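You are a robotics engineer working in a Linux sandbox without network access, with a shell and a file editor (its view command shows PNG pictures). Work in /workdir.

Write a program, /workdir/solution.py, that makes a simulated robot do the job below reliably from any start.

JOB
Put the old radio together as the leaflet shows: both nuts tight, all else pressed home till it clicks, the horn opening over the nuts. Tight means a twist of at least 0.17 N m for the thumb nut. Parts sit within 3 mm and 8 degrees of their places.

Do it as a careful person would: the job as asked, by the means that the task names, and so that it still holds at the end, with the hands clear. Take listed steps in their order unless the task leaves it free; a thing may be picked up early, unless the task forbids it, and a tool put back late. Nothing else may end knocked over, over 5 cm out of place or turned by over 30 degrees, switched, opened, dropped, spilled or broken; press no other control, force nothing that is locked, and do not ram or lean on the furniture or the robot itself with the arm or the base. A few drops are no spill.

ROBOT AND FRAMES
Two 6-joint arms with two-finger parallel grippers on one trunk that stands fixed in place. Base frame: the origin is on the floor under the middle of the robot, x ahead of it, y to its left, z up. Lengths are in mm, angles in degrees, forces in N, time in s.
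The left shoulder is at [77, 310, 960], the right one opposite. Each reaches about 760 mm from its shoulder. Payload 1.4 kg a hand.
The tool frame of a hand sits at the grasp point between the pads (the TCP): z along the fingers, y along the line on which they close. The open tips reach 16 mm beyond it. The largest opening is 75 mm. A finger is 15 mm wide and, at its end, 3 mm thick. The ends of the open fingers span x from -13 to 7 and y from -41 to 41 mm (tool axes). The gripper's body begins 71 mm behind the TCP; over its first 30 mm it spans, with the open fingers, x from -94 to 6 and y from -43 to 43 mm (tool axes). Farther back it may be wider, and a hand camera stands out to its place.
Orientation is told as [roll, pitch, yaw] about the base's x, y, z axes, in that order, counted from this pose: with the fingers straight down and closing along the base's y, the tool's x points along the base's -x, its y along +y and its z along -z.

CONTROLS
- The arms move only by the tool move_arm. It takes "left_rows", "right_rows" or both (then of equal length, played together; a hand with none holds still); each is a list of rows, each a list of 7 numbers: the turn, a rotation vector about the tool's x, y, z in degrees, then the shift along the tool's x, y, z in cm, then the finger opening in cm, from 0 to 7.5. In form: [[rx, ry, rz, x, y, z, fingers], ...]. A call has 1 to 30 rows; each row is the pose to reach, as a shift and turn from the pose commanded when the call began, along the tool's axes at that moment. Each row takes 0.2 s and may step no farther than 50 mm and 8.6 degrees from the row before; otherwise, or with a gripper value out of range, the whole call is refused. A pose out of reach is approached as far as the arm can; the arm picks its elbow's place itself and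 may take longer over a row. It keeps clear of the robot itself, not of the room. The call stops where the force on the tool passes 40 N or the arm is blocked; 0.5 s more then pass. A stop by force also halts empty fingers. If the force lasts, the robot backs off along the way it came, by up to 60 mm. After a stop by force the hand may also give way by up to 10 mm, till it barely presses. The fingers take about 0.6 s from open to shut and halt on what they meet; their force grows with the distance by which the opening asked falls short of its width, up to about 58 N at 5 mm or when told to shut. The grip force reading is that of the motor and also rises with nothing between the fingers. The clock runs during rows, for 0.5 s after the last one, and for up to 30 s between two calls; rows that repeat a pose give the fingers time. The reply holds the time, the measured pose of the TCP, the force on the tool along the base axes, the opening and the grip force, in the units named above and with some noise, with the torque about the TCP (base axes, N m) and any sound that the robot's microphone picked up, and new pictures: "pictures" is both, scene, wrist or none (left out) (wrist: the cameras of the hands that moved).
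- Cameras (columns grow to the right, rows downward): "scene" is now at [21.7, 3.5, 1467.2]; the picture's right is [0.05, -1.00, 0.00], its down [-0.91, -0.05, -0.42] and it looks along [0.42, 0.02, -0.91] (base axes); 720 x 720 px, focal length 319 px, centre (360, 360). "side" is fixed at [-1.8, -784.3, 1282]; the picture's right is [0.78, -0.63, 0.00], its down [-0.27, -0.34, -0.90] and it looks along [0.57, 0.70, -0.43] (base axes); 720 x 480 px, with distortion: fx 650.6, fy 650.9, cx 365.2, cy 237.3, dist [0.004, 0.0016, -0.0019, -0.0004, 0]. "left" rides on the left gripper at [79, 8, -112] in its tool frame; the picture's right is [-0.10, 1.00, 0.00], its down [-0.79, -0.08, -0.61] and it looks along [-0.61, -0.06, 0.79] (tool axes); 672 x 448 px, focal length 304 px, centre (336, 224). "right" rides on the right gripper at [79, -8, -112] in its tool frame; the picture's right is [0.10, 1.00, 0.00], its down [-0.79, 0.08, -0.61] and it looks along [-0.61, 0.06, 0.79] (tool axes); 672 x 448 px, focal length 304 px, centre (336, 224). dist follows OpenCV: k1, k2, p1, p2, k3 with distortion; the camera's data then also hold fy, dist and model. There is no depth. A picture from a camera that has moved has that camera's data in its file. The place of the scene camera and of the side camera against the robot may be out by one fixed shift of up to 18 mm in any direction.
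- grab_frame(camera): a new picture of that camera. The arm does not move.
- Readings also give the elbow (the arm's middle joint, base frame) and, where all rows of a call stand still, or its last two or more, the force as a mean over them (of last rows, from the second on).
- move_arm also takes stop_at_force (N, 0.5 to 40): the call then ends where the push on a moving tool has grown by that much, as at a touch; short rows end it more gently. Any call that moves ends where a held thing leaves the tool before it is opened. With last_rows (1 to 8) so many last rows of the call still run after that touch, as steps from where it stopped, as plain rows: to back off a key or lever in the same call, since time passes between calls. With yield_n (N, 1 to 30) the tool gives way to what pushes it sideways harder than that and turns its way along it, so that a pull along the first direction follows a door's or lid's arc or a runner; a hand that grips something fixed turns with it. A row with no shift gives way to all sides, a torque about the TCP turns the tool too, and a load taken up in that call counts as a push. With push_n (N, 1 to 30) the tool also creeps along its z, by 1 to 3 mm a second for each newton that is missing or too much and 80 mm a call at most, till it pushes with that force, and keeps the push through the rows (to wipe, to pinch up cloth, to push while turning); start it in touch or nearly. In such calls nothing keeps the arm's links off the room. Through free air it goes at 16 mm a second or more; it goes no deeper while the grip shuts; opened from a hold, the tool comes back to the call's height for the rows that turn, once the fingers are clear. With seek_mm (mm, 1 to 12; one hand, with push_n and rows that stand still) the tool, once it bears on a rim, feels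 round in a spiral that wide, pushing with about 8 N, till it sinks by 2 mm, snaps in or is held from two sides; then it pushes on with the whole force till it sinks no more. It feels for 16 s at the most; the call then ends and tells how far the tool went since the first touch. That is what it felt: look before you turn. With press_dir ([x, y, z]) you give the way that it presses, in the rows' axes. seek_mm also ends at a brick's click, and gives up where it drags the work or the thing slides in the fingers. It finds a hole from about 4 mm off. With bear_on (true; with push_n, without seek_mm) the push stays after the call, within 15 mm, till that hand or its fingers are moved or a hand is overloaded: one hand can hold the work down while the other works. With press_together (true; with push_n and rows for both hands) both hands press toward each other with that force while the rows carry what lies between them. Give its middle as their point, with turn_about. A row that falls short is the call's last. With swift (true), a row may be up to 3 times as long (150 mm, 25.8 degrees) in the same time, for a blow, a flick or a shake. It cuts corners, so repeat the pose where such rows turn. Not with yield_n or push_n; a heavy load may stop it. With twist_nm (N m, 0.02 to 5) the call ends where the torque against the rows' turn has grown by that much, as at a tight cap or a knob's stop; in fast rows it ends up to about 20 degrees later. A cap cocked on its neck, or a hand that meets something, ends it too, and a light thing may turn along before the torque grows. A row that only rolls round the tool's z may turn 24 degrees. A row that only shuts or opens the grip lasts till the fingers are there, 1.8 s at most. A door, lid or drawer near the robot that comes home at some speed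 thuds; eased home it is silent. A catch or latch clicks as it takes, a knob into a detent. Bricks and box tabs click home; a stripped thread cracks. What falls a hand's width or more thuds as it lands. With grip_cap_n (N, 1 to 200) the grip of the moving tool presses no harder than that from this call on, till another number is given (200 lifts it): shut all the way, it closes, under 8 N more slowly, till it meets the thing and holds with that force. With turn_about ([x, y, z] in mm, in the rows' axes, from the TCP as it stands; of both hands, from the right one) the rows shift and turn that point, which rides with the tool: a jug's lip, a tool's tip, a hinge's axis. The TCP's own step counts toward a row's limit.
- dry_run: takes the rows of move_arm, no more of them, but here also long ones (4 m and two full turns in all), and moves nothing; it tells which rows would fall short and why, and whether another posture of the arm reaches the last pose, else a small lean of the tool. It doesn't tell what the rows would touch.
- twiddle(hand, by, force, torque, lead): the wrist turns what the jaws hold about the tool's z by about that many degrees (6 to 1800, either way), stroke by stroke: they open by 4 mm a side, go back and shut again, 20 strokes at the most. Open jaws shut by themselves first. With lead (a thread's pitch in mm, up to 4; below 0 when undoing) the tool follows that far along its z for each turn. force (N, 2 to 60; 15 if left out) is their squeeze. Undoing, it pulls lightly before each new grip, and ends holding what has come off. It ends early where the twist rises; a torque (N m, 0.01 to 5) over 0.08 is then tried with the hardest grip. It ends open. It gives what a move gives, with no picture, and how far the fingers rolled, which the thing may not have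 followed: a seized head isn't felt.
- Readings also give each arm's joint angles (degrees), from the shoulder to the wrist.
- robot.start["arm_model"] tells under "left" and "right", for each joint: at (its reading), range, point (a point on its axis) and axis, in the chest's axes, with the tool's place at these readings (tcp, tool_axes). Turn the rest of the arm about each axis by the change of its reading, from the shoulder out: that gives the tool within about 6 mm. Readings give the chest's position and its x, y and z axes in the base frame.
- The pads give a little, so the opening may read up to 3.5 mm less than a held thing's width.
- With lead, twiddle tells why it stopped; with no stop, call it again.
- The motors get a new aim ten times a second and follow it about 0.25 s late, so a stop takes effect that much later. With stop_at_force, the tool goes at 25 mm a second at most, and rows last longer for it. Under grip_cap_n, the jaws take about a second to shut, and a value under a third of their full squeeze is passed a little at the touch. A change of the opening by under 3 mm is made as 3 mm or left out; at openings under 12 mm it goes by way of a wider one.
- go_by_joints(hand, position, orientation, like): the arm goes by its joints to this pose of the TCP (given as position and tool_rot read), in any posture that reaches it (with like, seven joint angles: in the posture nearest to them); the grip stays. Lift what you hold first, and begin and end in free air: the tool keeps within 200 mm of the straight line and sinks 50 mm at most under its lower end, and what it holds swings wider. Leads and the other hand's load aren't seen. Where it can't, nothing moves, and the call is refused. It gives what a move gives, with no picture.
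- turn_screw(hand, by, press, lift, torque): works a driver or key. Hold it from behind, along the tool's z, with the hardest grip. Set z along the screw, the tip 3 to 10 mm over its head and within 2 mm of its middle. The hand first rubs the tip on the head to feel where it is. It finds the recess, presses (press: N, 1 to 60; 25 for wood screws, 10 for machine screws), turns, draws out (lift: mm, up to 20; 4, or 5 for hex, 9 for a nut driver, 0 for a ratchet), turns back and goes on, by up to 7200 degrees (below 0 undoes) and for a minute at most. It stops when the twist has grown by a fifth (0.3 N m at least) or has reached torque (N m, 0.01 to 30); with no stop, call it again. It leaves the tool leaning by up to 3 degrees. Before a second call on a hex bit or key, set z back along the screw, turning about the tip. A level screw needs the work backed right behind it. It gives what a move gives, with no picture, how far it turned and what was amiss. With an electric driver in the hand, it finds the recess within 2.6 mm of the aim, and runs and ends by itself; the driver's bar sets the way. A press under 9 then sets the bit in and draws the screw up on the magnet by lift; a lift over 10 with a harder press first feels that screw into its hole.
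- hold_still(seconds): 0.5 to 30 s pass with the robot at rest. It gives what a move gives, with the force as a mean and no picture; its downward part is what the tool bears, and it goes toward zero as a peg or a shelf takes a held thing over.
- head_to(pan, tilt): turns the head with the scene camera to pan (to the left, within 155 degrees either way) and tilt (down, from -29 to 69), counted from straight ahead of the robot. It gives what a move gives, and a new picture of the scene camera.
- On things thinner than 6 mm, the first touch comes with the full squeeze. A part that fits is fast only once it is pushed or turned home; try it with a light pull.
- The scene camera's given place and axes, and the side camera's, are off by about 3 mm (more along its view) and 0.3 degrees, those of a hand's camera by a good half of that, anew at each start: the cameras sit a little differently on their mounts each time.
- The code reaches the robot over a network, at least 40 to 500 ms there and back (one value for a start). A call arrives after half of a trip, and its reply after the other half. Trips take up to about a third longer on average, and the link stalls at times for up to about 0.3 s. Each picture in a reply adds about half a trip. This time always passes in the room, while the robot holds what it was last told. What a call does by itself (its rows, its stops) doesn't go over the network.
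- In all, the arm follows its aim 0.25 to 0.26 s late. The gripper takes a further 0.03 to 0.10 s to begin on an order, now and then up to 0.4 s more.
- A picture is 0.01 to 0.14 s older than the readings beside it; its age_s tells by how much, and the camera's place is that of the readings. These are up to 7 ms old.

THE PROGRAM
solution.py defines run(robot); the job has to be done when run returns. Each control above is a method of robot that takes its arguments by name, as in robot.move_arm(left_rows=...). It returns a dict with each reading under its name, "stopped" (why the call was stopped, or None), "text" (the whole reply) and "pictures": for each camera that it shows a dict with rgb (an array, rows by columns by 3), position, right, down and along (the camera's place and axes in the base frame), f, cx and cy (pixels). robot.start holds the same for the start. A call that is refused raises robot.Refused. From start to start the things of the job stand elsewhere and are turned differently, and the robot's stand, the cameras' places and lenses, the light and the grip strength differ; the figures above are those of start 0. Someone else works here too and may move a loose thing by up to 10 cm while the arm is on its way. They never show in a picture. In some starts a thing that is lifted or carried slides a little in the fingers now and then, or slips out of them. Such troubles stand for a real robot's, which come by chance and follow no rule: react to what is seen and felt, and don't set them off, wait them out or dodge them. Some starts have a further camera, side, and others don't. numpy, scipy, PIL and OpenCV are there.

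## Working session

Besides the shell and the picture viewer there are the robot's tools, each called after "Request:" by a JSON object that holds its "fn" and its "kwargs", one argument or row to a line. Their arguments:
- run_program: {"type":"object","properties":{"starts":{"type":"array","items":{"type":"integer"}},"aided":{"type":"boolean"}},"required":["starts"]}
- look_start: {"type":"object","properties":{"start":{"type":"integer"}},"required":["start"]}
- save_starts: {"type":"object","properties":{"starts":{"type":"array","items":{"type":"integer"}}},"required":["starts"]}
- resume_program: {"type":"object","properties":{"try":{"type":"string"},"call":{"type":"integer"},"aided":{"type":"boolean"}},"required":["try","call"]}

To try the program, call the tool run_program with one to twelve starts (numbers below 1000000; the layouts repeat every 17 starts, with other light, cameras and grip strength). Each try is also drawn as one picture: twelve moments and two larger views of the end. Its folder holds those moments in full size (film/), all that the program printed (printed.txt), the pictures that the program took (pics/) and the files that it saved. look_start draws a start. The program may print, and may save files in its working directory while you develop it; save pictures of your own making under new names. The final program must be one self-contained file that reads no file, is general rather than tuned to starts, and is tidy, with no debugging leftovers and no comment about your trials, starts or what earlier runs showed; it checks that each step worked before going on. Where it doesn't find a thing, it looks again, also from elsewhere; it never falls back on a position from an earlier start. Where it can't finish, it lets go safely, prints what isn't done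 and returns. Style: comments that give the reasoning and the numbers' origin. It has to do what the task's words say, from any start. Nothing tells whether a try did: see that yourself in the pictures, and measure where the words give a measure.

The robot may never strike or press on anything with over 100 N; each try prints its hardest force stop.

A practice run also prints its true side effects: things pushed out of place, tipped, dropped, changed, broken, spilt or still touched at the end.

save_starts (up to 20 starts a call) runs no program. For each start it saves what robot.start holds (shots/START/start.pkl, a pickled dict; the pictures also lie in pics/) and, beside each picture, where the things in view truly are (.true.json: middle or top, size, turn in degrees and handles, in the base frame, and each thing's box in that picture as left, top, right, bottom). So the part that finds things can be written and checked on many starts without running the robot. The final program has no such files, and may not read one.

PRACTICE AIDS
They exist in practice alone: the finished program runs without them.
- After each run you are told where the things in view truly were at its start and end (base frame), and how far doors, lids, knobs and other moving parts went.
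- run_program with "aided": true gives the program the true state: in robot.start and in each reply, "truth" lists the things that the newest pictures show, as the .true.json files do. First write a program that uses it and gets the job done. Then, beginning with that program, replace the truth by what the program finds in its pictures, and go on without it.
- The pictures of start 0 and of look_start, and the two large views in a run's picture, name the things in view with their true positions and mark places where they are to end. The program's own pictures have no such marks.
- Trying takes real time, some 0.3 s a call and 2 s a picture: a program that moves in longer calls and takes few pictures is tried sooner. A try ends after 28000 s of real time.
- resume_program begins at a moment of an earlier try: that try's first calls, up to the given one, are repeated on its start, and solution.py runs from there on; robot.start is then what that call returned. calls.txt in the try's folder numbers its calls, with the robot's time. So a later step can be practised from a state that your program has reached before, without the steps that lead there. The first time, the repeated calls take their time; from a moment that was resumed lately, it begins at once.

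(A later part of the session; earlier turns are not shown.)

```bash
cd /workdir; cat src/g_work.py
```

```text
# ---------------------------------------------------------------------------------------------
# The work.
# ---------------------------------------------------------------------------------------------

# A part finds its hole from a good mm off, and the cameras aim about as well. So it is tried at
# the points of a honeycomb round the aim, the nearest first.
SPOTS = np.vstack([(0, 0)] + [
    radius * carry(turn(Z, first + np.array([0, 180, 60, 240, 120, 300])), X)[:, :2]
    for radius, first in ((1.7, 0), (2.9, 30), (3.4, 0))])
# It hovers this far over the rim and is sent this far past it.
HOVER, PLUNGE = 3, 8.5
# A part is given up after so many setbacks.
PATIENCE = 7


class Worker:
    def __init__(self, robot):
        self.robot, self.bench = robot, Bench()
        self.arms = [Arm(robot, "left"), Arm(robot, "right")]
        self.planner = Planner(self.bench, self.arms)

    # ----- Getting ready

    def get_ready(self):
        for arm in self.arms:
            # The hands start high above the table and only draw farther off.
            arm.travel(np.linspace(arm.q, arm.parked, 30))
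        for pan, tilt in [(0, 56), (0, 45), (15, 62), (-15, 62)]:
            picture = self.robot.head_to(pan=pan, tilt=tilt)["pictures"]["scene"]
            if self.bench.first_sight(picture):
                break
        else:
            raise Setback("the cabinet is not to be seen")
        self.bench.survey(picture)
        TRACE("survey", self.bench, picture)
        for arm in self.arms:
            self.calibrate(arm)

    def viewpoints(self, arm, centre, nearest, farthest, aside=0):
        """Joint angles, well clear of everything, at which the hand's camera looks at `centre`.

        Gives also by how many degrees each line of sight slants.
        """
        yaw, tilt, lean, aside, far = self.planner.random.uniform(
            (-130, -60, -30, -aside, nearest), (130, 40, 30, aside, farthest), (3000, 5)).T
        tools = turn(Z, yaw) @ turn(Y, tilt) @ turn(X, lean) @ FINGERS_DOWN
        # It is to show 18 degrees off the picture's middle, where the fingers do not hide it.
        sight = carry(tools, carry(turn(Y, -20), Z))
        tools[:, :3, 3] = (centre + np.outer(aside, Y) - sight * far[:, None]
                           - carry(tools, arm.mount[:3, 3]))
        q, slant = arm.joints(tools), angle(sight, -Z)
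        some = (arm.slack(q) > 8) & (slant < 60)
        centres, radii = arm.balls(q[some], 75)
        some[some] = self.bench.clearance(centres, radii + 20) > 20
        return q[some], slant[some]

    def calibrate(self, arm):
        """Finds the joints' offsets and the camera's seat from views of the cabinet."""
        bench, sightings = self.bench, []
        views = self.viewpoints(arm, bench.cabinet[:3, 3], 220, 340, 80)[0]
        # The task's figures: joints up to 6 degrees off, the head camera up to 18 mm, a hand's
        # camera about 2 mm and 0.2 degrees. Play and sag blur each view by 0.15 degrees, 0.7 mm.
        spread, start = np.repeat([3.0, 12, 2, 0.2], (6, 3, 3, 3)), arm.errors.copy()
        blur = np.diag(np.repeat([0.15, 0.7], 3) ** 2)

        def miss(errors, q, camera):
            off = inv(arm.camera(q, errors)) @ camera
            return np.concatenate([turn_of(off), off[..., :3, 3]], -1)

        def misses(errors):
            return np.concatenate([(errors - start) / spread] + [
                root @ miss(errors, q, camera) for q, camera, root in sightings])

        unsure = np.diag(spread ** 2)
        for _ in range(min(16, len(views))):
            slopes = np.stack([miss(arm.errors + 0.1 * step, views, arm.camera(views)) / 0.1
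                               for step in np.eye(15)], -1)
            doubts = slopes @ unsure @ np.swapaxes(slopes, 1, 2)
            # The view that tells the most is next, if it is not far to go.
            k = np.argmax(np.linalg.slogdet(doubts + blur)[1] - np.abs(views - arm.q).max(1) / 60)
            goal, views = views[k], np.delete(views, k, 0)
            degrees = np.clip(2 * np.sqrt(np.diag(doubts[k])[:3].max()), 0.6, 4.5)
            try:
                self.go(arm, goal, spare=5 * degrees)
            except Setback:
                continue
            view = bench.look(arm)
            T, found, weight = bench.find_cabinet(view, arm, degrees)
            TRACE("calibration", view, CABINET, T, found, degrees)
            if found > 0.7:
                root = np.linalg.inv(np.linalg.cholesky(np.linalg.inv(weight) + blur))
                sightings.append((arm.q, bench.cabinet @ inv(T) @ view.T, root))
                solution = least_squares(misses, arm.errors, loss="soft_l1", f_scale=2)
                arm.errors, unsure = solution.x, np.linalg.inv(solution.jac.T @ solution.jac)
                TRACE("errors", arm, solution.fun[15:])
            if len(sightings) == 7:
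                return
        if len(sightings) < 4:
            raise Setback(f"the {arm.name} hand's camera does not find the cabinet")

    # ----- Moving

    def go(self, arm, goal, spare=0):
        """Takes the arm through free air to these joint angles, with the other out of the way."""
        for other in self.arms:
            if other is not arm:
                self.park(other)
        if arm.slack(goal) < -3:
            raise Setback("it is out of reach")
        if not arm.travel(self.planner.route(arm, goal, spare)):
            raise Setback("the arm was stopped on its way")

    def park(self, arm):
        if np.abs(arm.q - arm.parked).max() > 3:
            if not arm.travel(self.planner.route(arm, arm.parked)):
                raise Setback("the arm was stopped on its way back")

    @staticmethod
    def edge_along(arm, way):
        """Shifts the hand by `way`, or by as much of it as is within reach."""
        path = arm.joints(line(arm.tool(), shift(way) @ arm.tool(), 4))
        some = np.logical_and.accumulate(arm.slack(path) > min(-3, arm.slack(arm.q) - 1))
        if some.any():
            arm.travel(path[some], 0.4)

    # ----- Finding

    def survey(self):
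        for arm in self.arms:
            self.park(arm)
        picture = self.robot.grab_frame(camera="scene")["pictures"]["scene"]
        self.bench.survey(picture)
        TRACE("survey", self.bench, picture)

    def look_at(self, point, far):
        """A steep view of a point from about so far off, by the hand better placed for it."""
        best = (np.inf, None, None)
        for arm in self.arms:
            views, slants = self.viewpoints(arm, point, far - 20, far + 30)
            costs = slants / 12 + np.abs(views - arm.q).max(1) / 50 - arm.side * point[1] / 200
            if len(views) and costs.min() < best[0]:
                best = (costs.min(), arm, views[costs.argmin()])
        _, arm, goal = best
        if arm is None:
            raise Setback("no hand's camera gets a view of it")
        self.go(arm, goal)
        return arm, self.bench.look(arm)

    def inspect(self, thing):
        """Takes a close look at a thing and its neighbours. Tells whether it is really there."""
        arm, view = self.look_at(thing.middle, 195 + 1.2 * thing.kind.shape.radius)
        for other in self.bench.neighbours(thing, 45):
            self.bench.find_loose(view, arm, other, True)
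        return self.bench.find_loose(view, arm, thing, True)

    def look_around(self, thing):
        """Seeks a thing with the hands' cameras, which see behind what the head's cannot."""
        for x, y in grid((40, -160), (0, 300, -300)):
            try:
                view = self.look_at(self.bench.cabinet[:3, 3] + (x, y, -PANEL_HEIGHT), 330)[1]
            except Setback:
                continue
            self.bench.find_things(view, [thing])
            if thing.T is not None:
                return

    def locate(self, thing):
        """Makes sure where a thing lies now: someone may have moved it, or it may have fallen."""
        for attempt in range(5):
            self.survey()
            if thing.T is None:
                self.look_around(thing)
            if thing.T is None:
                if not thing.mistakes:
                    break
                thing.mistakes = []
            elif self.inspect(thing):
                return
            else:
                # The first miss may mean that it has been moved only just now.
                thing.mistakes += [thing.middle] * (attempt > 0)
                thing.T = None
        raise Setback("it is not to be found")

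    # ----- Taking and laying down

    def take(self, move):
        bench, arm, thing, kind = self.bench, move.arm, move.thing, move.thing.kind
        width, grip = kind.widths[move.grip], kind.grips[move.grip]
        thing.T, arm.gap = move.start, width + ROOM
        self.go(arm, arm.joints(move.start @ grip @ shift(-STAND_OFF * Z)))
        if not bench.find_loose(bench.look(arm), arm, thing, False):
            raise Setback("it is not where it was")
        aim = thing.T @ grip
        TRACE("take", thing, inv(move.start @ grip) @ aim)
        # The joints' play swallows small corrections, so a poor arrival is made again from 12 mm.
        for back in (0.6 * STAND_OFF, 12):
            ran = arm.straight(aim @ shift(-back * Z), aim)
            off = inv(arm.tool()) @ aim
            TRACE("at grip", thing, off)
            if not ran or np.linalg.norm(off[:3, 3] * (1, 0.5, 1)) < 1.5:
                break
        if not ran or np.linalg.norm(off[:3, 3] * (1, 0.5, 1)) > 3.5:
            raise Setback("the fingers met something")
        arm.fingers(0)
        TRACE("gripped", arm, thing, width)
        if not -5 < arm.opening - width < 3:
            arm.fingers(width + ROOM)
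            raise Setback("the fingers did not close on it as they should")
        # The pads bring it to their middle and square to them; the rest of the miss remains.
        arm.anchor = arm.grip = shift(off[:3, 3] * (1, 0, 1)) @ turn(Y, turn_of(off)[1]) @ inv(grip)
        arm.held, arm.taken, thing.T = thing, (thing.T, arm.tool()), None
        self.edge_along(arm, LIFT * Z)
        self.check_hold(arm)

    def check_hold(self, arm):
        """Looks how the part sits in the hand. Gives the view."""
        if not arm.loaded:
            raise Setback("it slipped out of the fingers")
        view = self.bench.look(arm)
        self.bench.find_held(view, arm)
        return view

    def lay_down(self, arm, end, planned):
        """Lays the held part at `end`. `planned` is the tool's pose for that if it has not slid."""
        bench, thing = self.bench, arm.held
        self.go(arm, arm.joints(shift(LIFT * Z) @ planned))
        self.check_hold(arm)
        level, tool = bench.level(carry(end, thing.kind.shape.middle)), end @ inv(arm.grip)
        q = arm.joints(tool)
        if arm.slack(q) < -2 or bench.clearance(*arm.balls(q, arm.opening + ROOM)) < -2:
            # It has slid too far for that, and is let go of where it first touches.
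            lowest = carry(planned @ arm.grip, thing.kind.shape.points)[:, 2].min()
            tool = shift(max(level - lowest, -2) * Z) @ planned
        # The table's height is known to some 1.5 mm.
        arm.straight(shift(-1.5 * Z) @ tool, speed=0.25, free=False)
        TRACE("laid", arm, arm.part @ inv(end), arm.command - arm.q)
        self.let_go(arm, ROOM)
        thing.T = end
        self.edge_along(arm, -STAND_OFF * arm.tool()[:3, 2])

    @staticmethod
    def let_go(arm, room):
        arm.fingers(arm.opening + 2 + room)
        arm.held = None

    def recover(self):
        """After a setback: puts back what is held, and draws the hands off."""
        for arm in self.arms:
            if arm.loaded:
                self.edge_along(arm, LIFT * Z)
                self.lay_down(arm, *arm.taken)
            elif self.bench.clearance(*arm.balls(arm.q, arm.opening)) < 15:
                self.edge_along(arm, -STAND_OFF * arm.tool()[:3, 2])
            arm.held = None

    # ----- Fitting

    @staticmethod
    def dip(arm, seat, rim, spot, depth):
        """Brings the held part over its seat, `spot` beside it, and lowers it past the rim."""
        part, wrist = arm.part, arm.links(arm.q)[1]
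        ahead = unit((seat[:3, 3] - wrist[:3, 3]) * (1, 1, 0))
        # A part that misses is swept ahead as the wrist folds, so it starts a little short.
        over = shift((spot[0] - 0.5) * ahead + spot[1] * np.cross(Z, ahead) + (rim + HOVER) * Z) @ seat
        # The swing joint has 2 mm of backlash, so it always comes in from the same side.
        aside = shift(3 * unit(np.cross(Z, seat[:3, 3] - arm.base))) @ over
        raised = shift(max(over[2, 3] - part[2, 3], 0) * Z) @ part
        poses = [line(part, raised, 3), line(raised, aside, 3, 2), [aside], line(aside, over, 1.5), [over]]
        if depth:
            poses += [line(over, shift(-(HOVER + depth) * Z) @ over, 2)]
        path = arm.reaching(np.concatenate(poses) @ inv(arm.grip))
        if not arm.follow(np.vstack([path, path[-1]]), free=not depth):
            raise Setback("the hand was stopped over the seat")

    def line_up(self, arm, place, rim):
        """Brings the held part just over its place. Gives that place as the hand sees it."""
        for _ in range(4):
            cabinet = self.bench.find_socket(self.check_hold(arm), arm, place[:3, 3])
            if cabinet is None:
                raise Setback("its place is not to be seen")
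            seat = cabinet @ place
            if arm.held.kind.round:
                # Only its axis matters, so the hand need not turn about that.
                seat = pose(swing(arm.part[:3, 2], seat[:3, 2])[:3, :3] @ arm.part[:3, :3], seat[:3, 3])
            miss = inv(shift((rim + HOVER) * Z) @ seat) @ arm.part
            TRACE("line up", arm, miss, inv(self.bench.cabinet) @ cabinet)
            q = arm.joints(shift(np.outer((0, rim), Z)) @ seat @ inv(arm.grip))
            if self.bench.clearance(*arm.balls(q, arm.opening)).min() < -4:
                raise Setback("it sits so in the fingers that they would hit the radio")
            if np.linalg.norm(miss[:3, 3]) < 3 and np.linalg.norm(turn_of(miss)) < 2:
                break
            self.dip(arm, seat, rim, (0, 0), 0)
        return seat

    def thread(self, arm, place, rim):
        """Gets the held part into its hole or onto its pin. Gives its seat as it was felt."""
        for k, spot in enumerate(SPOTS):
            if k % 4 == 0:
                if k:
                    self.dip(arm, seat, rim, (0, 0), 0)
                seat = self.line_up(arm, place, rim)
                TRACE("lined up", self, arm, seat, k)
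            self.dip(arm, seat, rim, spot, PLUNGE)
            TRACE("dip", arm, seat, rim, spot)
            # On the rim the readings still sink by a good third of the plunge, as the arm gives.
            if (arm.part - seat)[2, 3] < rim - 0.65 * PLUNGE:
                arm.bear(pose(seat[:3, :3], [*arm.part[:2, 3], max(seat[2, 3], arm.part[2, 3] - 6)]), 3)
                TRACE("light", arm, seat, rim, spot)
                if (arm.part - seat)[2, 3] < rim - 0.75 * PLUNGE:
                    return pose(seat[:3, :3], [*arm.part[:2, 3], seat[2, 3]])
        raise Setback("it did not find its hole")

    @staticmethod
    def press_home(arm, seat, clicks):
        """Pushes harder and harder till it clicks. The task names 6 to 30 N."""
        for force in (6, 11, 16, 21, 26, 31, 36) if clicks else (6,):
            if "snap" in arm.heard or not arm.bear(seat, force):
                break
            TRACE("push", arm, seat, force)
            # A part that is held askew jams, so the hand gives way to the couple on it.
            seat = turn(2 * arm.couple(force), 1, seat[:3, 3]) @ seat
        for force in (3, 0):
            arm.bear(seat, force)
        TRACE("push", arm, seat, 0)
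        if clicks and "snap" not in arm.heard:
            raise Setback("it did not click")

    def fit_in(self, move):
        bench, arm, thing = self.bench, move.arm, move.thing
        place, rim = inv(bench.cabinet) @ move.end, DEPTHS[bench.things.index(thing)]
        self.go(arm, arm.joints(shift((rim + 14) * Z) @ move.end @ thing.kind.grips[move.grip]))
        arm.heard = ""
        if thing.kind is NUT:
            self.screw_on(arm, place, rim)
        else:
            self.press_home(arm, self.thread(arm, place, rim), clicks=thing.kind is not LINK)
            self.let_go(arm, RELEASE)
            self.edge_along(arm, -30 * arm.tool()[:3, 2])
        thing.place = place
        TRACE("fitted", self, arm, thing)

    def mount(self, thing):
        """Gets one part from wherever it lies into its place. Tells whether that worked."""
        shunned, setbacks = {kind: np.zeros((2, len(kind.grips))) for kind in PARTS}, 0
        for _ in range(16):
            move = None
            try:
                self.recover()
                self.locate(thing)
                for other in self.planner.hindrances(thing):
                    move = move or self.planner.next_move(other, shunned[other.kind], thing)
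                move = move or self.planner.next_move(thing, shunned[thing.kind])
                if move is None:
                    raise Setback("no hand can take it as it lies")
                self.take(move)
                if move.final:
                    self.fit_in(move)
                    return True
                self.lay_down(move.arm, move.end, move.end @ move.thing.kind.grips[move.grip])
            except Setback as setback:
                print(f"{thing.kind.name}: {setback}")
                TRACE("SETBACK", setback)
                setbacks += 1 if move else 3
                if setbacks > PATIENCE:
                    break
                if move:
                    # The next try is to differ from this one.
                    grips = move.thing.kind.grips
                    off = inv(grips[move.grip]) @ grips
                    unlike = np.linalg.norm(off[:, :3, 3], axis=1) / 20 + np.linalg.norm(turn_of(off), axis=1) / 25
                    shunned[move.thing.kind][self.arms.index(move.arm)] += 1.5 * np.exp(-unlike)
        return False
```

```bash
cd /workdir; cat src/z_debug.py dev/x5.py dev/build.sh dev/looks.py dev/x4.py
```

```text
import os, pickle, time
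np.set_printoptions(precision=1, suppress=True, linewidth=200)
_LOG = open("log.txt", "a")
_N = [0]


def say(*a):
    print("%6.1f" % (time.time() - _T0[0]), *a, file=_LOG, flush=True)


_T0 = [time.time()]


def _six(T):
    return "%s %s" % (T[:3, 3], turn_of(T))


def _overlay(view, items, name, text="", pad=25, size=(420, 320), flip=True):
    im = np.clip(view.rgb, 0, 255).astype(np.uint8)
    im[view.free == 0] = im[view.free == 0] * .75 + (0, 0, 40)
    uv = np.vstack([view.project(carry(T, s.edges(carry(inv(T), view.eye))[0]))[0] for s, T in items] + [np.zeros((0, 2))])
    wh = np.array(im.shape[1::-1])
    uv = uv[((uv >= 0) & (uv < wh)).all(1)]
    lo, hi = (np.zeros(2, int), wh) if len(uv) == 0 else (np.clip(uv.min(0) - pad, 0, wh - 20).astype(int), (uv.max(0) + pad).astype(int))
    im = im[lo[1]:hi[1], lo[0]:hi[0]]
    k = min(size[0] / im.shape[1], size[1] / im.shape[0])
    im = cv2.resize(im, None, fx=k, fy=k, interpolation=cv2.INTER_CUBIC)
    for a in np.round((uv - lo + .5) * k - .5).astype(int):
        if 0 <= a[0] < im.shape[1] and 0 <= a[1] < im.shape[0]:
            im[a[1]:a[1] + 1 + (k > 2), a[0]:a[0] + 1 + (k > 2)] = (0, 255, 255)
    im = np.ascontiguousarray(im[::-1, ::-1] if flip else im)
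    _N[0] += 1
    cv2.putText(im, "%d %s %s" % (_N[0], name, text), (3, 13), 0, .45, (255, 255, 0), 1, cv2.LINE_AA)
    os.makedirs("o", exist_ok=True)
    cv2.imwrite("o/%04d_%s.jpg" % (_N[0], name), im[:, :, ::-1], [1, 92])
    return "#%d" % _N[0]


def TRACE(what, *a):
    if what in ("socket", "loose", "held", "calibration", "seated"):
        text = " ".join("%.2f" % x for x in a[3:])
        say("  ", what, _overlay(a[0], [a[1:3]], what, text), text, a[2][:3, 3], "z", np.round(a[2][:3, 2], 2).tolist())
    elif what == "survey":
        view = View(a[1])
        view.T = a[0].head_error @ view.T
        say(what, _overlay(view, a[0].standing(), what, size=(1100, 500), flip=False), "cabinet", _six(a[0].cabinet),
            [t.kind.name for t in a[0].things if t.T is None and t.place is None])
    elif what == "look":
        os.makedirs("looks", exist_ok=True)
        spy = a[1].robot
        pickle.dump(dict(_state(a[0], [a[1]]), hand=a[1].name, reply={k: v for k, v in a[1].reply.items() if k != "pictures"}, truth=spy.last.get("truth"),
                         picture=dict(spy.last["pictures"][a[1].name], rgb=cv2.imencode(".jpg", spy.last["pictures"][a[1].name]["rgb"][:, :, ::-1], [1, 98, cv2.IMWRITE_JPEG_SAMPLING_FACTOR, cv2.IMWRITE_JPEG_SAMPLING_FACTOR_444])[1])),
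                    open("looks/%04d.pkl" % spy.n, "wb"))
        say("   look", spy.n)
    elif what in ("dip", "light", "push"):
        arm, seat, r = a[0], a[1], a[0].reply
        say("   ", what, a[2:] if what == "push" else a[3], "->", (arm.part - seat)[:3, 3] - (0 if what == "push" else a[2] * Z), "turn", turn_of(arm.part @ inv(seat)), "F", r[arm.name + "_ft_force"], "T", r[arm.name + "_wrist_torque"], "lag", arm.command - arm.q, arm.heard)
    elif what == "lined up":
        say("  lined up: tilt %.0f" % angle(a[1].tool()[:3, 2], -Z), "eye", (inv(a[0].bench.cabinet) @ a[1].camera(a[1].q))[:3, 3] - (inv(a[0].bench.cabinet) @ a[2])[:3, 3], "gap", a[1].opening)
        if not a[3]:
            keep_state(a[0], "lined%d" % a[0].bench.things.index(a[1].held))
    elif what == "fitted":
        w, arm, thing = a
        view = w.bench.look(arm)
        cab = w.bench.find_socket(view, arm, thing.place[:3, 3])
        if cab is not None:
            seat = cab @ thing.place
            T, found, _ = view.fit(thing.kind.shape, seat, seat, (2, 2, 2, 2, 2, 4), (3, 3, 2, 2, 1, 1, 1))
            TRACE("seated", view, thing.kind.shape, T, found)
            say("FITTED", thing.kind.name, "rel", _six(inv(seat) @ T), "truth", _truth_off(w, thing))
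        keep_state(w, "done%d" % w.bench.things.index(thing))
    elif what == "errors":
        say("  ", what, a[0].name, a[0].errors, "rms %.2f" % np.sqrt(np.mean(a[1] ** 2)))
    elif what == "plan":
        G = a[0].kind.grips[a[2]]
        say("PLAN", a[0].kind.name, "LR"[a[1]], "grip", a[2], "at", G[:3, 3], "z", np.round(G[:3, 2], 2).tolist(), "cost %.1f take %.1f put %.1f" % a[3:6], "final" if a[6] else "spare")
    else:
        say(" ", what, *[_six(x) if isinstance(x, np.ndarray) and x.shape == (4, 4) else "%s gap %.1f" % (x.name, x.opening) if isinstance(x, Arm)
                         else x.kind.name if isinstance(x, Thing) else "%.2f" % x if isinstance(x, float) else x for x in a])


class Spy:
    """Logs every call and keeps the pictures' data."""

    def __init__(self, robot):
        self.robot, self.start, self.Refused, self.n, self.last = robot, robot.start, robot.Refused, 0, robot.start
        self.calls = open("replies.txt", "a")

    def __getattr__(self, name):
        def call(**kw):
            r = self.last = getattr(self.robot, name)(**kw)
            self.n += 1
            opts = {k: (len(v) if k.endswith("rows") and isinstance(v, list) else np.round(v, 2).tolist() if isinstance(v, list) else v) for k, v in kw.items()}
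            print("=== %d %s %s\n%s" % (self.n, name, opts, r["text"]), file=self.calls, flush=True)
            if r.get("stopped"):
                say("  call", self.n, "STOPPED", r["stopped"])
            return r
        return call


def _state(bench, arms):
    return dict(bench={k: v for k, v in vars(bench).items() if k != "things"}, things=[(t.T, t.place) for t in bench.things],
                arms=[dict(errors=a.errors, gap=a.gap, aim=a.aim, command=a.command, wood=a.wood, grip=a.grip, anchor=a.anchor, taken=a.taken, held=bench.things.index(a.held) if a.held else None) for a in arms])


def _truth_off(w, thing):
    word = thing.kind.name.split()[-1]
    truth = w.robot.last.get("truth") or []
    return [(t["centre"], t["yaw"], t["tilt"]) for t in truth if word in t["name"] and np.linalg.norm((np.array(t["centre"]) - (w.bench.cabinet @ thing.place)[:3, 3])[:2]) < 30]


def keep_state(w, name):
    pickle.dump(_state(w.bench, w.arms), open("state_%s.pkl" % name, "wb"))
    say("STATE", name, "call", w.robot.n)


def load_state(w, path):
    state = pickle.load(open(path, "rb"))
    vars(w.bench).update(state["bench"])
    for t, (T, place) in zip(w.bench.things, state["things"]):
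        t.T, t.place = T, place
    for a, s in zip(w.arms, state["arms"]):
        vars(a).update(s, held=None if s["held"] is None else w.bench.things[s["held"]])

PATIENCE = 2


def nut_seen(w, arm, place, T):
    view = w.bench.look(arm)
    cab = w.bench.find_socket(view, arm, place[:3, 3])
    T, score = view.hunt(NUT.shape, T, T, (1, 1, 0.1, 1, 1, 2))
    T, found, _ = view.fit(NUT.shape, T, T, (1, 1, 0.1, 1, 1, 1), (1.5, 1, 1))
    TRACE("seated", view, NUT.shape, T, found)
    truth = [(t["centre"], t["yaw"], t["tilt"]) for t in w.robot.last.get("truth", []) if "nut" in t["name"] and t["centre"][2] > 790]
    say("     nut seen", None if cab is None else (T - cab @ place)[:3, 3], "truth", truth)
    return T


def screw_on(self, arm, place, rim):
    b, thing = self.bench, arm.held
    angles = np.arange(0, -181, -5.)
    for k, spot in enumerate(SPOTS[:7]):
        if k % 4 == 0:
            if k:
                self.dip(arm, seat, rim + 1, (0, 0), 0)
            seat = self.line_up(arm, place, rim + 1)
            TRACE("lined up", self, arm, seat, k)
        self.dip(arm, seat, rim + 1, spot, 5)
        TRACE("dip", arm, seat, rim, spot)
    for k, spot in enumerate(SPOTS[:5]):
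        self.dip(arm, seat, rim + 1, (0, 0), 0)
        seat = self.line_up(arm, place, rim + 1)
        self.dip(arm, seat, rim + 1, spot, 3)
        TRACE("dip", arm, seat, rim, spot)
        part = pose(seat[:3, :3], arm.part[:3, 3])
        q = arm.joints(shift(5 * Z) @ seat @ turn(Z, angles) @ inv(arm.grip))
        ok = (arm.slack(q) > 0) & (b.clearance(*arm.balls(q, 25), thing) > -1)
        span = -angles[np.argmin(np.r_[ok, False]) - 1]
        n = int(np.ceil(span / 7.5))
        share = np.r_[0, np.cumsum(np.r_[0.5, np.ones(n - 1), 0.5])] / n
        arm.bear(part, 6)
        TRACE("push", arm, seat, 6)
        nut_seen(self, arm, place, arm.part)
        path = arm.joints(part @ turn(Z, -span * share) @ inv(arm.grip))
        arm.aim = path[-1]
        arm.play(arm.wound(np.vstack([path, path[-1]]), 6))
        TRACE("push", arm, seat, "turned", span)
        nut_seen(self, arm, place, arm.part)
        before = arm.part
        arm.straight(shift(6 * Z) @ arm.tool(), free=False)
        rose = (arm.part - before)[2, 3]
        TRACE("push", arm, seat, "pulled", rose)
        if rose < 3.8:
            break
        arm.travel(arm.joints(shift(7 * Z) @ part @ turn(Z, -span * share[::-1]) @ inv(arm.grip)), 0.9)
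    else:
        raise Setback("nut does not bite")
    keep_state(self, "bitten%d" % b.things.index(thing))
    arm.straight(before @ inv(arm.grip), free=False)
    cap, tight = 14, 0
    n = int(np.ceil(span / 14))
    share = np.r_[0, np.cumsum(np.r_[0.5, np.ones(n - 1), 0.5])] / n
    for k in range(26):
        path = arm.joints(part @ turn(Z, -span * share) @ inv(arm.grip))
        high = arm.joints(shift(7 * Z) @ part @ turn(Z, -span * share) @ inv(arm.grip))[::-1]
        arm.fingers(31)
        arm.follow(np.vstack([high[0], high, high[-1], path[0], path[0]]), swift=True)
        arm.fingers(0, grip_cap_n=cap)
        if arm.opening < 15:
            arm.fingers(31, grip_cap_n=200)
            raise Setback("nut gone")
        arm.follow(np.vstack([path, path[-1]]), free=False, swift=True)
        TRACE("push", arm, seat, "stroke", k, "twist %.2f" % arm.twist(part[:3, 3]), "grip %.0f" % arm.reply[arm.name + "_grasp_force"], arm.opening)
        T = nut_seen(self, arm, place, arm.part)
        part[2, 3] += 0.5 * (T[2, 3] - part[2, 3])
        if arm.reply[arm.name + "_wrist_torque"][2] > 0.13:
            tight += 1
            cap += 8
            if tight >= 4:
                break
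    arm.play(np.tile(arm.q, (2, 1)), grip_cap_n=200)
    self.let_go(arm, RELEASE)
    self.edge_along(arm, -30 * arm.tool()[:3, 2])


Worker.screw_on = screw_on


def run(robot):
    w = Worker(Spy(robot))
    w.get_ready()
    keep_state(w, "ready")
    global PATIENCE
    for n, thing in enumerate(w.bench.things[:12]):
        if n == 2:
            continue
        PATIENCE = 0 if n == 1 else 2
        say("STEP", n, thing.kind.name)
        say("RESULT", n, w.mount(thing))
    w.recover()
    w.survey()
#!/bin/bash
# build.sh [experiment file]  : debug build;   build.sh final : tidy build
cd /workdir
if [ "$1" = final ]; then cat src/[a-y]_*.py | grep -v '^ *TRACE(' > solution.py
else cat src/[a-y]_*.py src/z_debug.py $1 > solution.py; fi
python -m py_compile solution.py && rm -rf __pycache__ && wc -l solution.py
"""saved hand looks -> bench, arm, view"""
exec(open('/workdir/dev/lib.py').read())
class _R: start={h+k:v for h in('left','right') for k,v in(('_tool_rot',[0,0,0]),('_position',[300,0,1000]))}
def load_look(path,look=True):
    S=pickle.load(open(path,'rb'));b=Bench();vars(b).update(S['bench'])
    for t,(T,place) in zip(b.things,S['things']): t.T,t.place=T,place
    a=Arm(_R,S['hand']);s=S['arms'][0];vars(a).update(s,held=None if s['held'] is None else b.things[s['held']]);a.reply=S['reply']
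    p=dict(S['picture'],rgb=cv2.imdecode(S['picture']['rgb'],1)[:,:,::-1].copy());a.picture=lambda:p
    return b,a,(b.look(a) if look else View(p,a.camera(a.q))),S['truth']


def run(robot):
    w = Worker(Spy(robot))
    start = int(os.getcwd().split("start")[-1])
    load_state(w, "/workdir/runs/012_start%d/state_ready.pkl" % start)
    keep_state(w, "ready")
    b = w.bench
    thing = b.things[11]
    centre = carry(thing.T, thing.kind.shape.middle)
    arm = w.arms[int(centre[1] < 0)]
    yaw, tilt, lean, far = w.planner.random.uniform((-180, -80, -50, 190), (180, 50, 50, 270), (20000, 4)).T
    tools = turn(Z, yaw) @ turn(Y, tilt) @ turn(X, lean) @ FINGERS_DOWN
    sight = carry(tools, carry(turn(Y, -25), Z))
    sight = carry(tools, unit(arm.mount[:3, 2] - 0.2 * arm.mount[:3, 1]))
    tools[:, :3, 3] = centre - sight * far[:, None] - carry(tools, arm.mount[:3, 3])
    q = arm.joints(tools)
    ok = arm.slack(q) > 5
    q, sight = q[ok], sight[ok]
    centres, radii = arm.balls(q, 75)
    ok = b.clearance(centres, radii) > 22
    q, sight = q[ok], sight[ok]
    near = np.full(len(q), 180.0)
    for k in range(12):
        i = np.argmax(near - np.abs(q - arm.q).max(1) / 20)
        near = np.minimum(near, angle(sight, sight[i]))
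        try:
            w.go(arm, q[i])
        except Setback as e:
            say(e)
            continue
        say(sight[i])
        b.look(arm)
    w.park(arm)
```

```bash
cd /workdir; for s in 0 3 5 8; do echo == $s; grep -E "stroke|turned|pulled|nut seen|lined up" runs/015_start$s/log.txt | sed -E 's/lag \[.*//' | cut -c1-230 | head -64 | tail -n +2 | awk 'NR<8 || NR>28' ; done | head -170; cat runs/015_start0/printed.txt | tail -20
```

```text
== 0
 241.4   lined up: tilt 20 eye [ -21.  -113.5  110.8] gap 22.9
 281.6   lined up: tilt 19 eye [ -19.6 -111.9  115.7] gap 22.3
 312.6      nut seen [ 0.2 -1.2  6.8] truth [([543.0, -128.0, 825.0], -126.0, 0)]
 322.6     push ('turned', np.float64(160.0)) -> [-0.1  3.   5.3] turn [  -1.3    1.4 -159.1] F [-7.8, -4.9, 3.2] T [0.1, 0.44, 0.08] 
 324.1      nut seen [-0.   2.6  7.1] truth [([543.0, -128.0, 824.0], 74.0, 0)]
 327.5     push ('pulled', np.float64(2.243611014969815)) -> [0.8 3.6 7.5] turn [  -1.2    1.6 -158.1] F [9.1, 2.8, -1.6] T [-0.01, 0.02, 0.04] 
 343.4     push ('stroke', 0, 'twist 0.12', 'grip 11', 24.1) -> [1.5 1.7 5.9] turn [  -1.1    0.9 -159.8] F [8.2, 2.6, 2.4] T [0.07, 0.03, 0.05] 
== 3
 245.4   lined up: tilt 10 eye [ 72.7 -61.6 129.4] gap 23.4
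 269.8   lined up: tilt 10 eye [ 70.6 -60.2 131. ] gap 23.1
 301.5      nut seen [ 4.6 -1.3 10. ] truth [([495.0, -108.0, 826.0], 105.0, 2)]
 314.1     push ('turned', np.float64(180.0)) -> [-0.3 -0.1  7.1] turn [  -1.5    0.1 -179. ] F [4.0, 1.9, 3.6] T [0.01, 0.06, 0.04] 
 315.4      nut seen [-1.8  1.8  8.6] truth [([492.0, -108.0, 825.0], -67.0, 0)]
 319.2     push ('pulled', np.float64(1.8874059949092725)) -> [-0.8  1.7  9. ] turn [  -1.3    0.1 -178.7] F [-7.2, -3.3, -12.7] T [0.15, -0.06, -0.02] 
 336.3     push ('stroke', 0, 'twist 0.12', 'grip 14', 22.8) -> [-2.6  2.4  7.8] turn [  -2.9    0.7 -179.4] F [-7.8, -1.3, -5.1] T [0.09, -0.08, 0.03] 
 551.7     push ('stroke', 11, 'twist -0.00', 'grip 0', 0.0) -> [14.1 -6.6  4.5] turn [   2.7   -3.2 -168.2] F [1.1, 0.4, 0.1] T [-0.01, -0.08, 0.0] 
 553.3      nut seen [13.7 -8.   0.4] truth [([492.0, -108.0, 819.0], 58.0, 0)]
 570.2     push ('stroke', 12, 'twist -0.00', 'grip 38', 0.0) -> [15.1  7.3  4. ] turn [   3.5   -0.6 -105. ] F [4.1, 2.8, 0.2] T [-0.04, -0.04, 0.01] 
 571.7      nut seen [13.1  6.9 -7. ] truth [([492.0, -108.0, 819.0], 60.0, 0)]
== 5
 255.7   lined up: tilt 0 eye [ 56.3 -47.3 145.9] gap 23.5
 281.2   lined up: tilt 0 eye [ 57.6 -47.7 144.2] gap 23.4
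 311.4      nut seen [-1.3  0.2  9.8] truth [([490.0, -177.0, 826.0], 149.0, 0)]
 324.4     push ('turned', np.float64(180.0)) -> [-1.4 -0.1  8.1] turn [  -0.3    0.1 -179.3] F [7.7, 0.7, 4.9] T [0.02, 0.08, 0.04] 
 326.1      nut seen [-1.6  1.2  8.2] truth [([492.0, -177.0, 824.0], -22.0, 0)]
 329.6     push ('pulled', np.float64(2.217512028766805)) -> [-2.   0.8 10.3] turn [  -0.9    0.  -178.8] F [-8.1, -1.0, -10.3] T [0.22, -0.01, -0.01] 
 350.3     push ('stroke', 0, 'twist 0.11', 'grip 14', 22.7) -> [-2.   1.   8.3] turn [  -0.8    1.  -179.7] F [5.6, 2.1, -1.0] T [-0.02, 0.03, 0.09] 
 594.7     push ('stroke', 11, 'twist -0.00', 'grip 9', 0.0) -> [16.9  1.4  3.7] turn [   4.7   -0.5 -148.8] F [1.0, -0.2, 0.2] T [-0.02, -0.04, 0.0] 
 596.3      nut seen [14.  -0.3 -5.3] truth [([492.0, -177.0, 819.0], 135.0, 0)]
== 8
 230.0   lined up: tilt 19 eye [ -24.1 -110.5  113.5] gap 23.4
 256.6   lined up: tilt 20 eye [ -22.6 -110.6  115.1] gap 23.1
 286.2      nut seen [ 0.1 -0.8  6.3] truth [([493.0, -78.0, 825.0], -121.0, 0)]
 297.8     push ('turned', np.float64(145.0)) -> [-1.5  1.9  6. ] turn [  -0.6    2.4 -144.5] F [8.2, 5.3, 6.2] T [0.05, 0.35, 0.05] 
 299.8      nut seen [-1.2  2.7  8.2] truth [([493.0, -78.0, 825.0], 92.0, 0)]
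 302.9     push ('pulled', np.float64(1.4757110931950592)) -> [-0.   2.7  7.5] turn [  -0.9    2.7 -144.5] F [11.5, 5.9, -1.0] T [-0.07, 0.18, 0.03] 
 318.6     push ('stroke', 0, 'twist 0.17', 'grip 10', 24.1) -> [-5.1  0.3  9.1] turn [  -1.2    2.  -144.2] F [7.9, 5.9, 4.0] T [0.08, 0.07, 0.07] 
1229.1   lined up: tilt 76 eye [-61.  120.9  50. ] gap 20.1
1441.5   lined up: tilt 39 eye [-132.6  -27.1  104.8] gap 31.4
1640.1   lined up: tilt 70 eye [ -8.5  90.9 181.1] gap 49.8
1661.9   lined up: tilt 70 eye [ -8.2  91.1 184.2] gap 49.8
1889.2   lined up: tilt 54 eye [-110.7  -42.   210.4] gap 26.4
1928.4   lined up: tilt 56 eye [-115.7  -30.   200.3] gap 25.4
1957.6   lined up: tilt 57 eye [-117.2  -28.9  202.1] gap 25.1
2012.1   lined up: tilt 60 eye [-120.7  -21.6  192.6] gap 25.1
2070.5   lined up: tilt 58 eye [-118.   -29.6  195.3] gap 23.4
thumb nut: nut gone
red valve: its place is not to be seen
silver valve: it is not to be found
silver valve: it is not to be found
green coil: the arm was stopped on its way
green coil: no hand can take it as it lies
blue coil: no hand can take it as it lies
horn: it is not where it was
horn: the fingers did not close on it as they should
horn: the fingers did not close on it as they should
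```

```bash
cd /workdir; for s in 0 3 5 8; do echo == $s; grep -E "stroke" runs/015_start$s/log.txt | sed -E 's/lag \[.*//' | cut -c1-200 | tail -7; done; grep -n "=== .* move_arm" runs/015_start3/replies.txt | sed -n '100,104p'; sed -n '/^=== 100 /,/^=== 103 /p' runs/015_start3/replies.txt | cut -c1-400
```

```text
== 0
 343.4     push ('stroke', 0, 'twist 0.12', 'grip 11', 24.1) -> [1.5 1.7 5.9] turn [  -1.1    0.9 -159.8] F [8.2, 2.6, 2.4] T [0.07, 0.03, 0.05] 
 360.8     push ('stroke', 1, 'twist 0.20', 'grip 11', 24.1) -> [4.6 0.7 6.5] turn [  -0.4    0.1 -159.4] F [-18.1, -8.0, -1.0] T [0.4, -1.0, -0.08] 
 382.6     push ('stroke', 2, 'twist 0.16', 'grip 14', 22.9) -> [3.9 1.2 4.3] turn [  -0.3    0.7 -159.8] F [-9.4, -5.3, -0.5] T [0.02, -0.05, 0.04] 
 402.8     push ('stroke', 3, 'twist 0.02', 'grip 12', 24.3) -> [3.7 3.1 4. ] turn [  -0.4    1.2 -160.3] F [-9.1, -2.9, -0.3] T [-0.01, -0.1, 0.04] 
 424.2     push ('stroke', 4, 'twist 0.23', 'grip 15', 22.9) -> [4.4 2.3 4.9] turn [   0.1    1.3 -159.7] F [5.9, 2.2, 1.4] T [-0.05, 0.1, 0.06] 
 445.7     push ('stroke', 5, 'twist 0.25', 'grip 13', 24.4) -> [6.5 3.6 5.4] turn [  -0.     0.9 -159.1] F [-24.8, -10.9, 0.5] T [0.62, -1.72, -0.09] 
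== 3
 440.7     push ('stroke', 6, 'twist 0.14', 'grip 13', 22.8) -> [-1.5  0.9  6.6] turn [  -1.9    0.2 -179.4] F [-8.7, -2.9, -3.5] T [0.08, -0.14, 0.04] 
 462.3     push ('stroke', 7, 'twist 0.11', 'grip 15', 22.8) -> [-1.8  1.7  5.1] turn [  -2.     1.  -179.6] F [6.3, 3.9, 0.5] T [-0.06, 0.19, 0.03] 
 482.3     push ('stroke', 8, 'twist 0.19', 'grip 15', 22.8) -> [-1.   0.8  5.1] turn [  -2.    -0.1 -179.1] F [4.9, 3.1, -1.8] T [0.11, -0.12, 0.09] 
 507.3     push ('stroke', 9, 'twist 0.16', 'grip 15', 22.8) -> [-1.3  1.   4.8] turn [  -2.4    0.5 -179.3] F [5.8, 3.4, 0.4] T [0.08, 0.02, 0.03] 
 531.7     push ('stroke', 10, 'twist 0.16', 'grip 14', 22.8) -> [-1.9  1.8  3.8] turn [  -2.3    1.1 -179.3] F [6.2, 4.1, 0.6] T [-0.04, 0.09, 0.05] 
 551.7     push ('stroke', 11, 'twist -0.00', 'grip 0', 0.0) -> [14.1 -6.6  4.5] turn [   2.7   -3.2 -168.2] F [1.1, 0.4, 0.1] T [-0.01, -0.08, 0.0] 
 570.2     push ('stroke', 12, 'twist -0.00', 'grip 38', 0.0) -> [15.1  7.3  4. ] turn [   3.5   -0.6 -105. ] F [4.1, 2.8, 0.2] T [-0.04, -0.04, 0.01] 
== 5
 452.5     push ('stroke', 5, 'twist 0.18', 'grip 14', 22.6) -> [-1.8  1.1  6.3] turn [  -0.9    0.5 -179.5] F [-9.6, -1.5, -2.2] T [0.11, -0.1, 0.06] 
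 474.2     push ('stroke', 6, 'twist 0.14', 'grip 14', 22.6) -> [-1.2  1.   5.9] turn [  -0.3    0.8 -179.6] F [9.3, 1.9, -1.9] T [-0.03, 0.13, 0.03] 
 497.2     push ('stroke', 7, 'twist 0.12', 'grip 13', 22.6) -> [-1.3  0.5  6.4] turn [  -0.7    0.5 -179.7] F [5.5, 1.7, -0.2] T [0.01, -0.05, 0.08] 
 521.3     push ('stroke', 8, 'twist 0.16', 'grip 13', 22.7) -> [-1.8  1.1  5.2] turn [  -1.     0.3 -179.6] F [5.0, 1.3, -0.2] T [0.06, -0.07, 0.05] 
 545.2     push ('stroke', 9, 'twist 0.10', 'grip 14', 22.7) -> [-2.1  0.6  4.2] turn [  -0.7    1.1 -179.7] F [-9.6, -1.1, -4.4] T [0.04, -0.12, 0.06] 
 570.9     push ('stroke', 10, 'twist 0.20', 'grip 14', 22.6) -> [-1.2  0.3  3.7] turn [  -0.5    0.6 -179.3] F [0.8, 0.4, 0.4] T [0.1, -0.02, 0.08] 
 594.7     push ('stroke', 11, 'twist -0.00', 'grip 9', 0.0) -> [16.9  1.4  3.7] turn [   4.7   -0.5 -148.8] F [1.0, -0.2, 0.2] T [-0.02, -0.04, 0.0] 
== 8
 318.6     push ('stroke', 0, 'twist 0.17', 'grip 10', 24.1) -> [-5.1  0.3  9.1] turn [  -1.2    2.  -144.2] F [7.9, 5.9, 4.0] T [0.08, 0.07, 0.07] 
 334.3     push ('stroke', 1, 'twist 0.05', 'grip 12', 24.4) -> [-3.8  1.2  7.4] turn [  -0.5    1.7 -144.7] F [7.7, 4.2, 6.0] T [0.06, 0.03, 0.04] 
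 351.3     push ('stroke', 2, 'twist 0.03', 'grip 10', 24.1) -> [-4.6  0.2  5.8] turn [  -1.1    1.4 -144.6] F [7.8, 4.6, 4.3] T [0.05, 0.09, 0.04] 
2348:=== 145 move_arm {'right_rows': 2}
2372:=== 146 move_arm {'right_rows': 19, 'swift': True}
2394:=== 147 move_arm {'right_rows': 2, 'grip_cap_n': 14}
2418:=== 148 move_arm {'right_rows': 16, 'swift': True}
2442:=== 150 move_arm {'right_rows': 2}
=== 100 move_arm {'right_rows': 2}
t: 229.1
left_position: [207.8, 513.9, 1039.9]
left_tool_rot: [0.0, -10.1, 54.9]
left_ft_force: [-0.4, 0.0, -0.8]
left_mean force: [-0.15, -0.09, 0.1]
left_wrist_torque: [-0.01, -0.02, 0.04]
left_finger_gap: 74.9
left_grasp_force: 0.0
left_joint angles: [-55.3, -0.8, 0.0, 90.8, 79.9, 89.9, -0.4]
left_elbow: [68.9, 312.9, 1224.0]
right_position: [495.8, -106.5, 842.8]
right_tool_rot: [0.8, -9.5, -42.6]
right_ft_force: [-2.0, -1.0, -1.5]
right_mean force: [-0.58, 0.27, -1.36]
right_wrist_torque: [0.04, 0.01, 0.0]
right_finger_gap: 30.8
right_grasp_force: 0.1
right_joint angles: [22.1, 51.2, 0.0, 61.2, 62.9, 98.3, 64.3]
right_elbow: [269.2, -215.1, 1125.8]
right joints allow a turn about the tool's z of: [50.0, -190.0]
chest position: [-0.1, 0.0, 960.1]
chest axes: [[1.0, 0.0, 0.0], [0.0, 1.0, 0.0], [0.0, 0.0, 1.0]]
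head pan, tilt: [0.0, 55.9]
=== 101 move_arm {'right_rows': 19, 'swift': True}
t: 233.5
left_position: [207.8, 513.9, 1039.9]
left_tool_rot: [0.0, -10.1, 54.9]
left_ft_force: [0.6, 0.1, 0.3]
left_wrist_torque: [-0.02, 0.01, 0.03]
left_finger_gap: 74.9
left_grasp_force: 0.1
left_joint angles: [-55.3, -0.8, 0.0, 90.8, 79.9, 89.9, -0.4]
left_elbow: [68.9, 312.9, 1224.0]
right_position: [496.7, -100.7, 842.5]
right_tool_rot: [0.0, -7.2, 137.3]
right_ft_force: [-5.5, -2.4, -1.0]
right_wrist_torque: [0.03, 0.03, -0.06]
right_finger_gap: 30.8
right_grasp_force: 0.0
right_joint angles: [27.1, 51.1, 0.0, 61.5, 69.9, 83.2, -110.4]
right_elbow: [261.0, -197.0, 1126.1]
right joints allow a turn about the tool's z of: [60.0, 0.0]
chest position: [-0.1, 0.0, 960.1]
chest axes: [[1.0, 0.0, 0.0], [0.0, 1.0, 0.0], [0.0, 0.0, 1.0]]
head pan, tilt: [0.0, 55.9]
=== 102 move_arm {'right_rows': 2, 'grip_cap_n': 14}
t: 235.2
left_position: [207.8, 513.9, 1039.9]
left_tool_rot: [0.0, -10.1, 54.9]
left_ft_force: [0.2, 0.6, -0.3]
left_mean force: [0.25, -0.09, 0.06]
left_wrist_torque: [0.01, -0.01, 0.04]
left_finger_gap: 74.9
left_grasp_force: 0.0
left_joint angles: [-55.3, -0.8, 0.0, 90.8, 79.9, 89.9, -0.5]
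left_elbow: [68.9, 312.9, 1224.0]
right_position: [495.3, -100.7, 842.2]
right_tool_rot: [0.4, -7.3, 137.4]
right_ft_force: [3.6, 1.9, 4.1]
right_mean force: [-1.32, -0.45, 1.79]
right_wrist_torque: [0.06, 0.02, 0.01]
right_finger_gap: 22.8
right_grasp_force: 14.4
right_joint angles: [27.2, 51.3, 0.0, 61.1, 70.5, 83.3, -110.4]
right_elbow: [261.1, -196.9, 1125.1]
right joints allow a turn about the tool's z of: [60.0, 0.0]
chest position: [-0.2, 0.0, 960.1]
chest axes: [[1.0, 0.0, 0.0001], [0.0, 1.0, 0.0], [-0.0001, 0.0, 1.0]]
head pan, tilt: [0.0, 55.9]
=== 103 move_arm {'right_rows': 16, 'swift': True}
```

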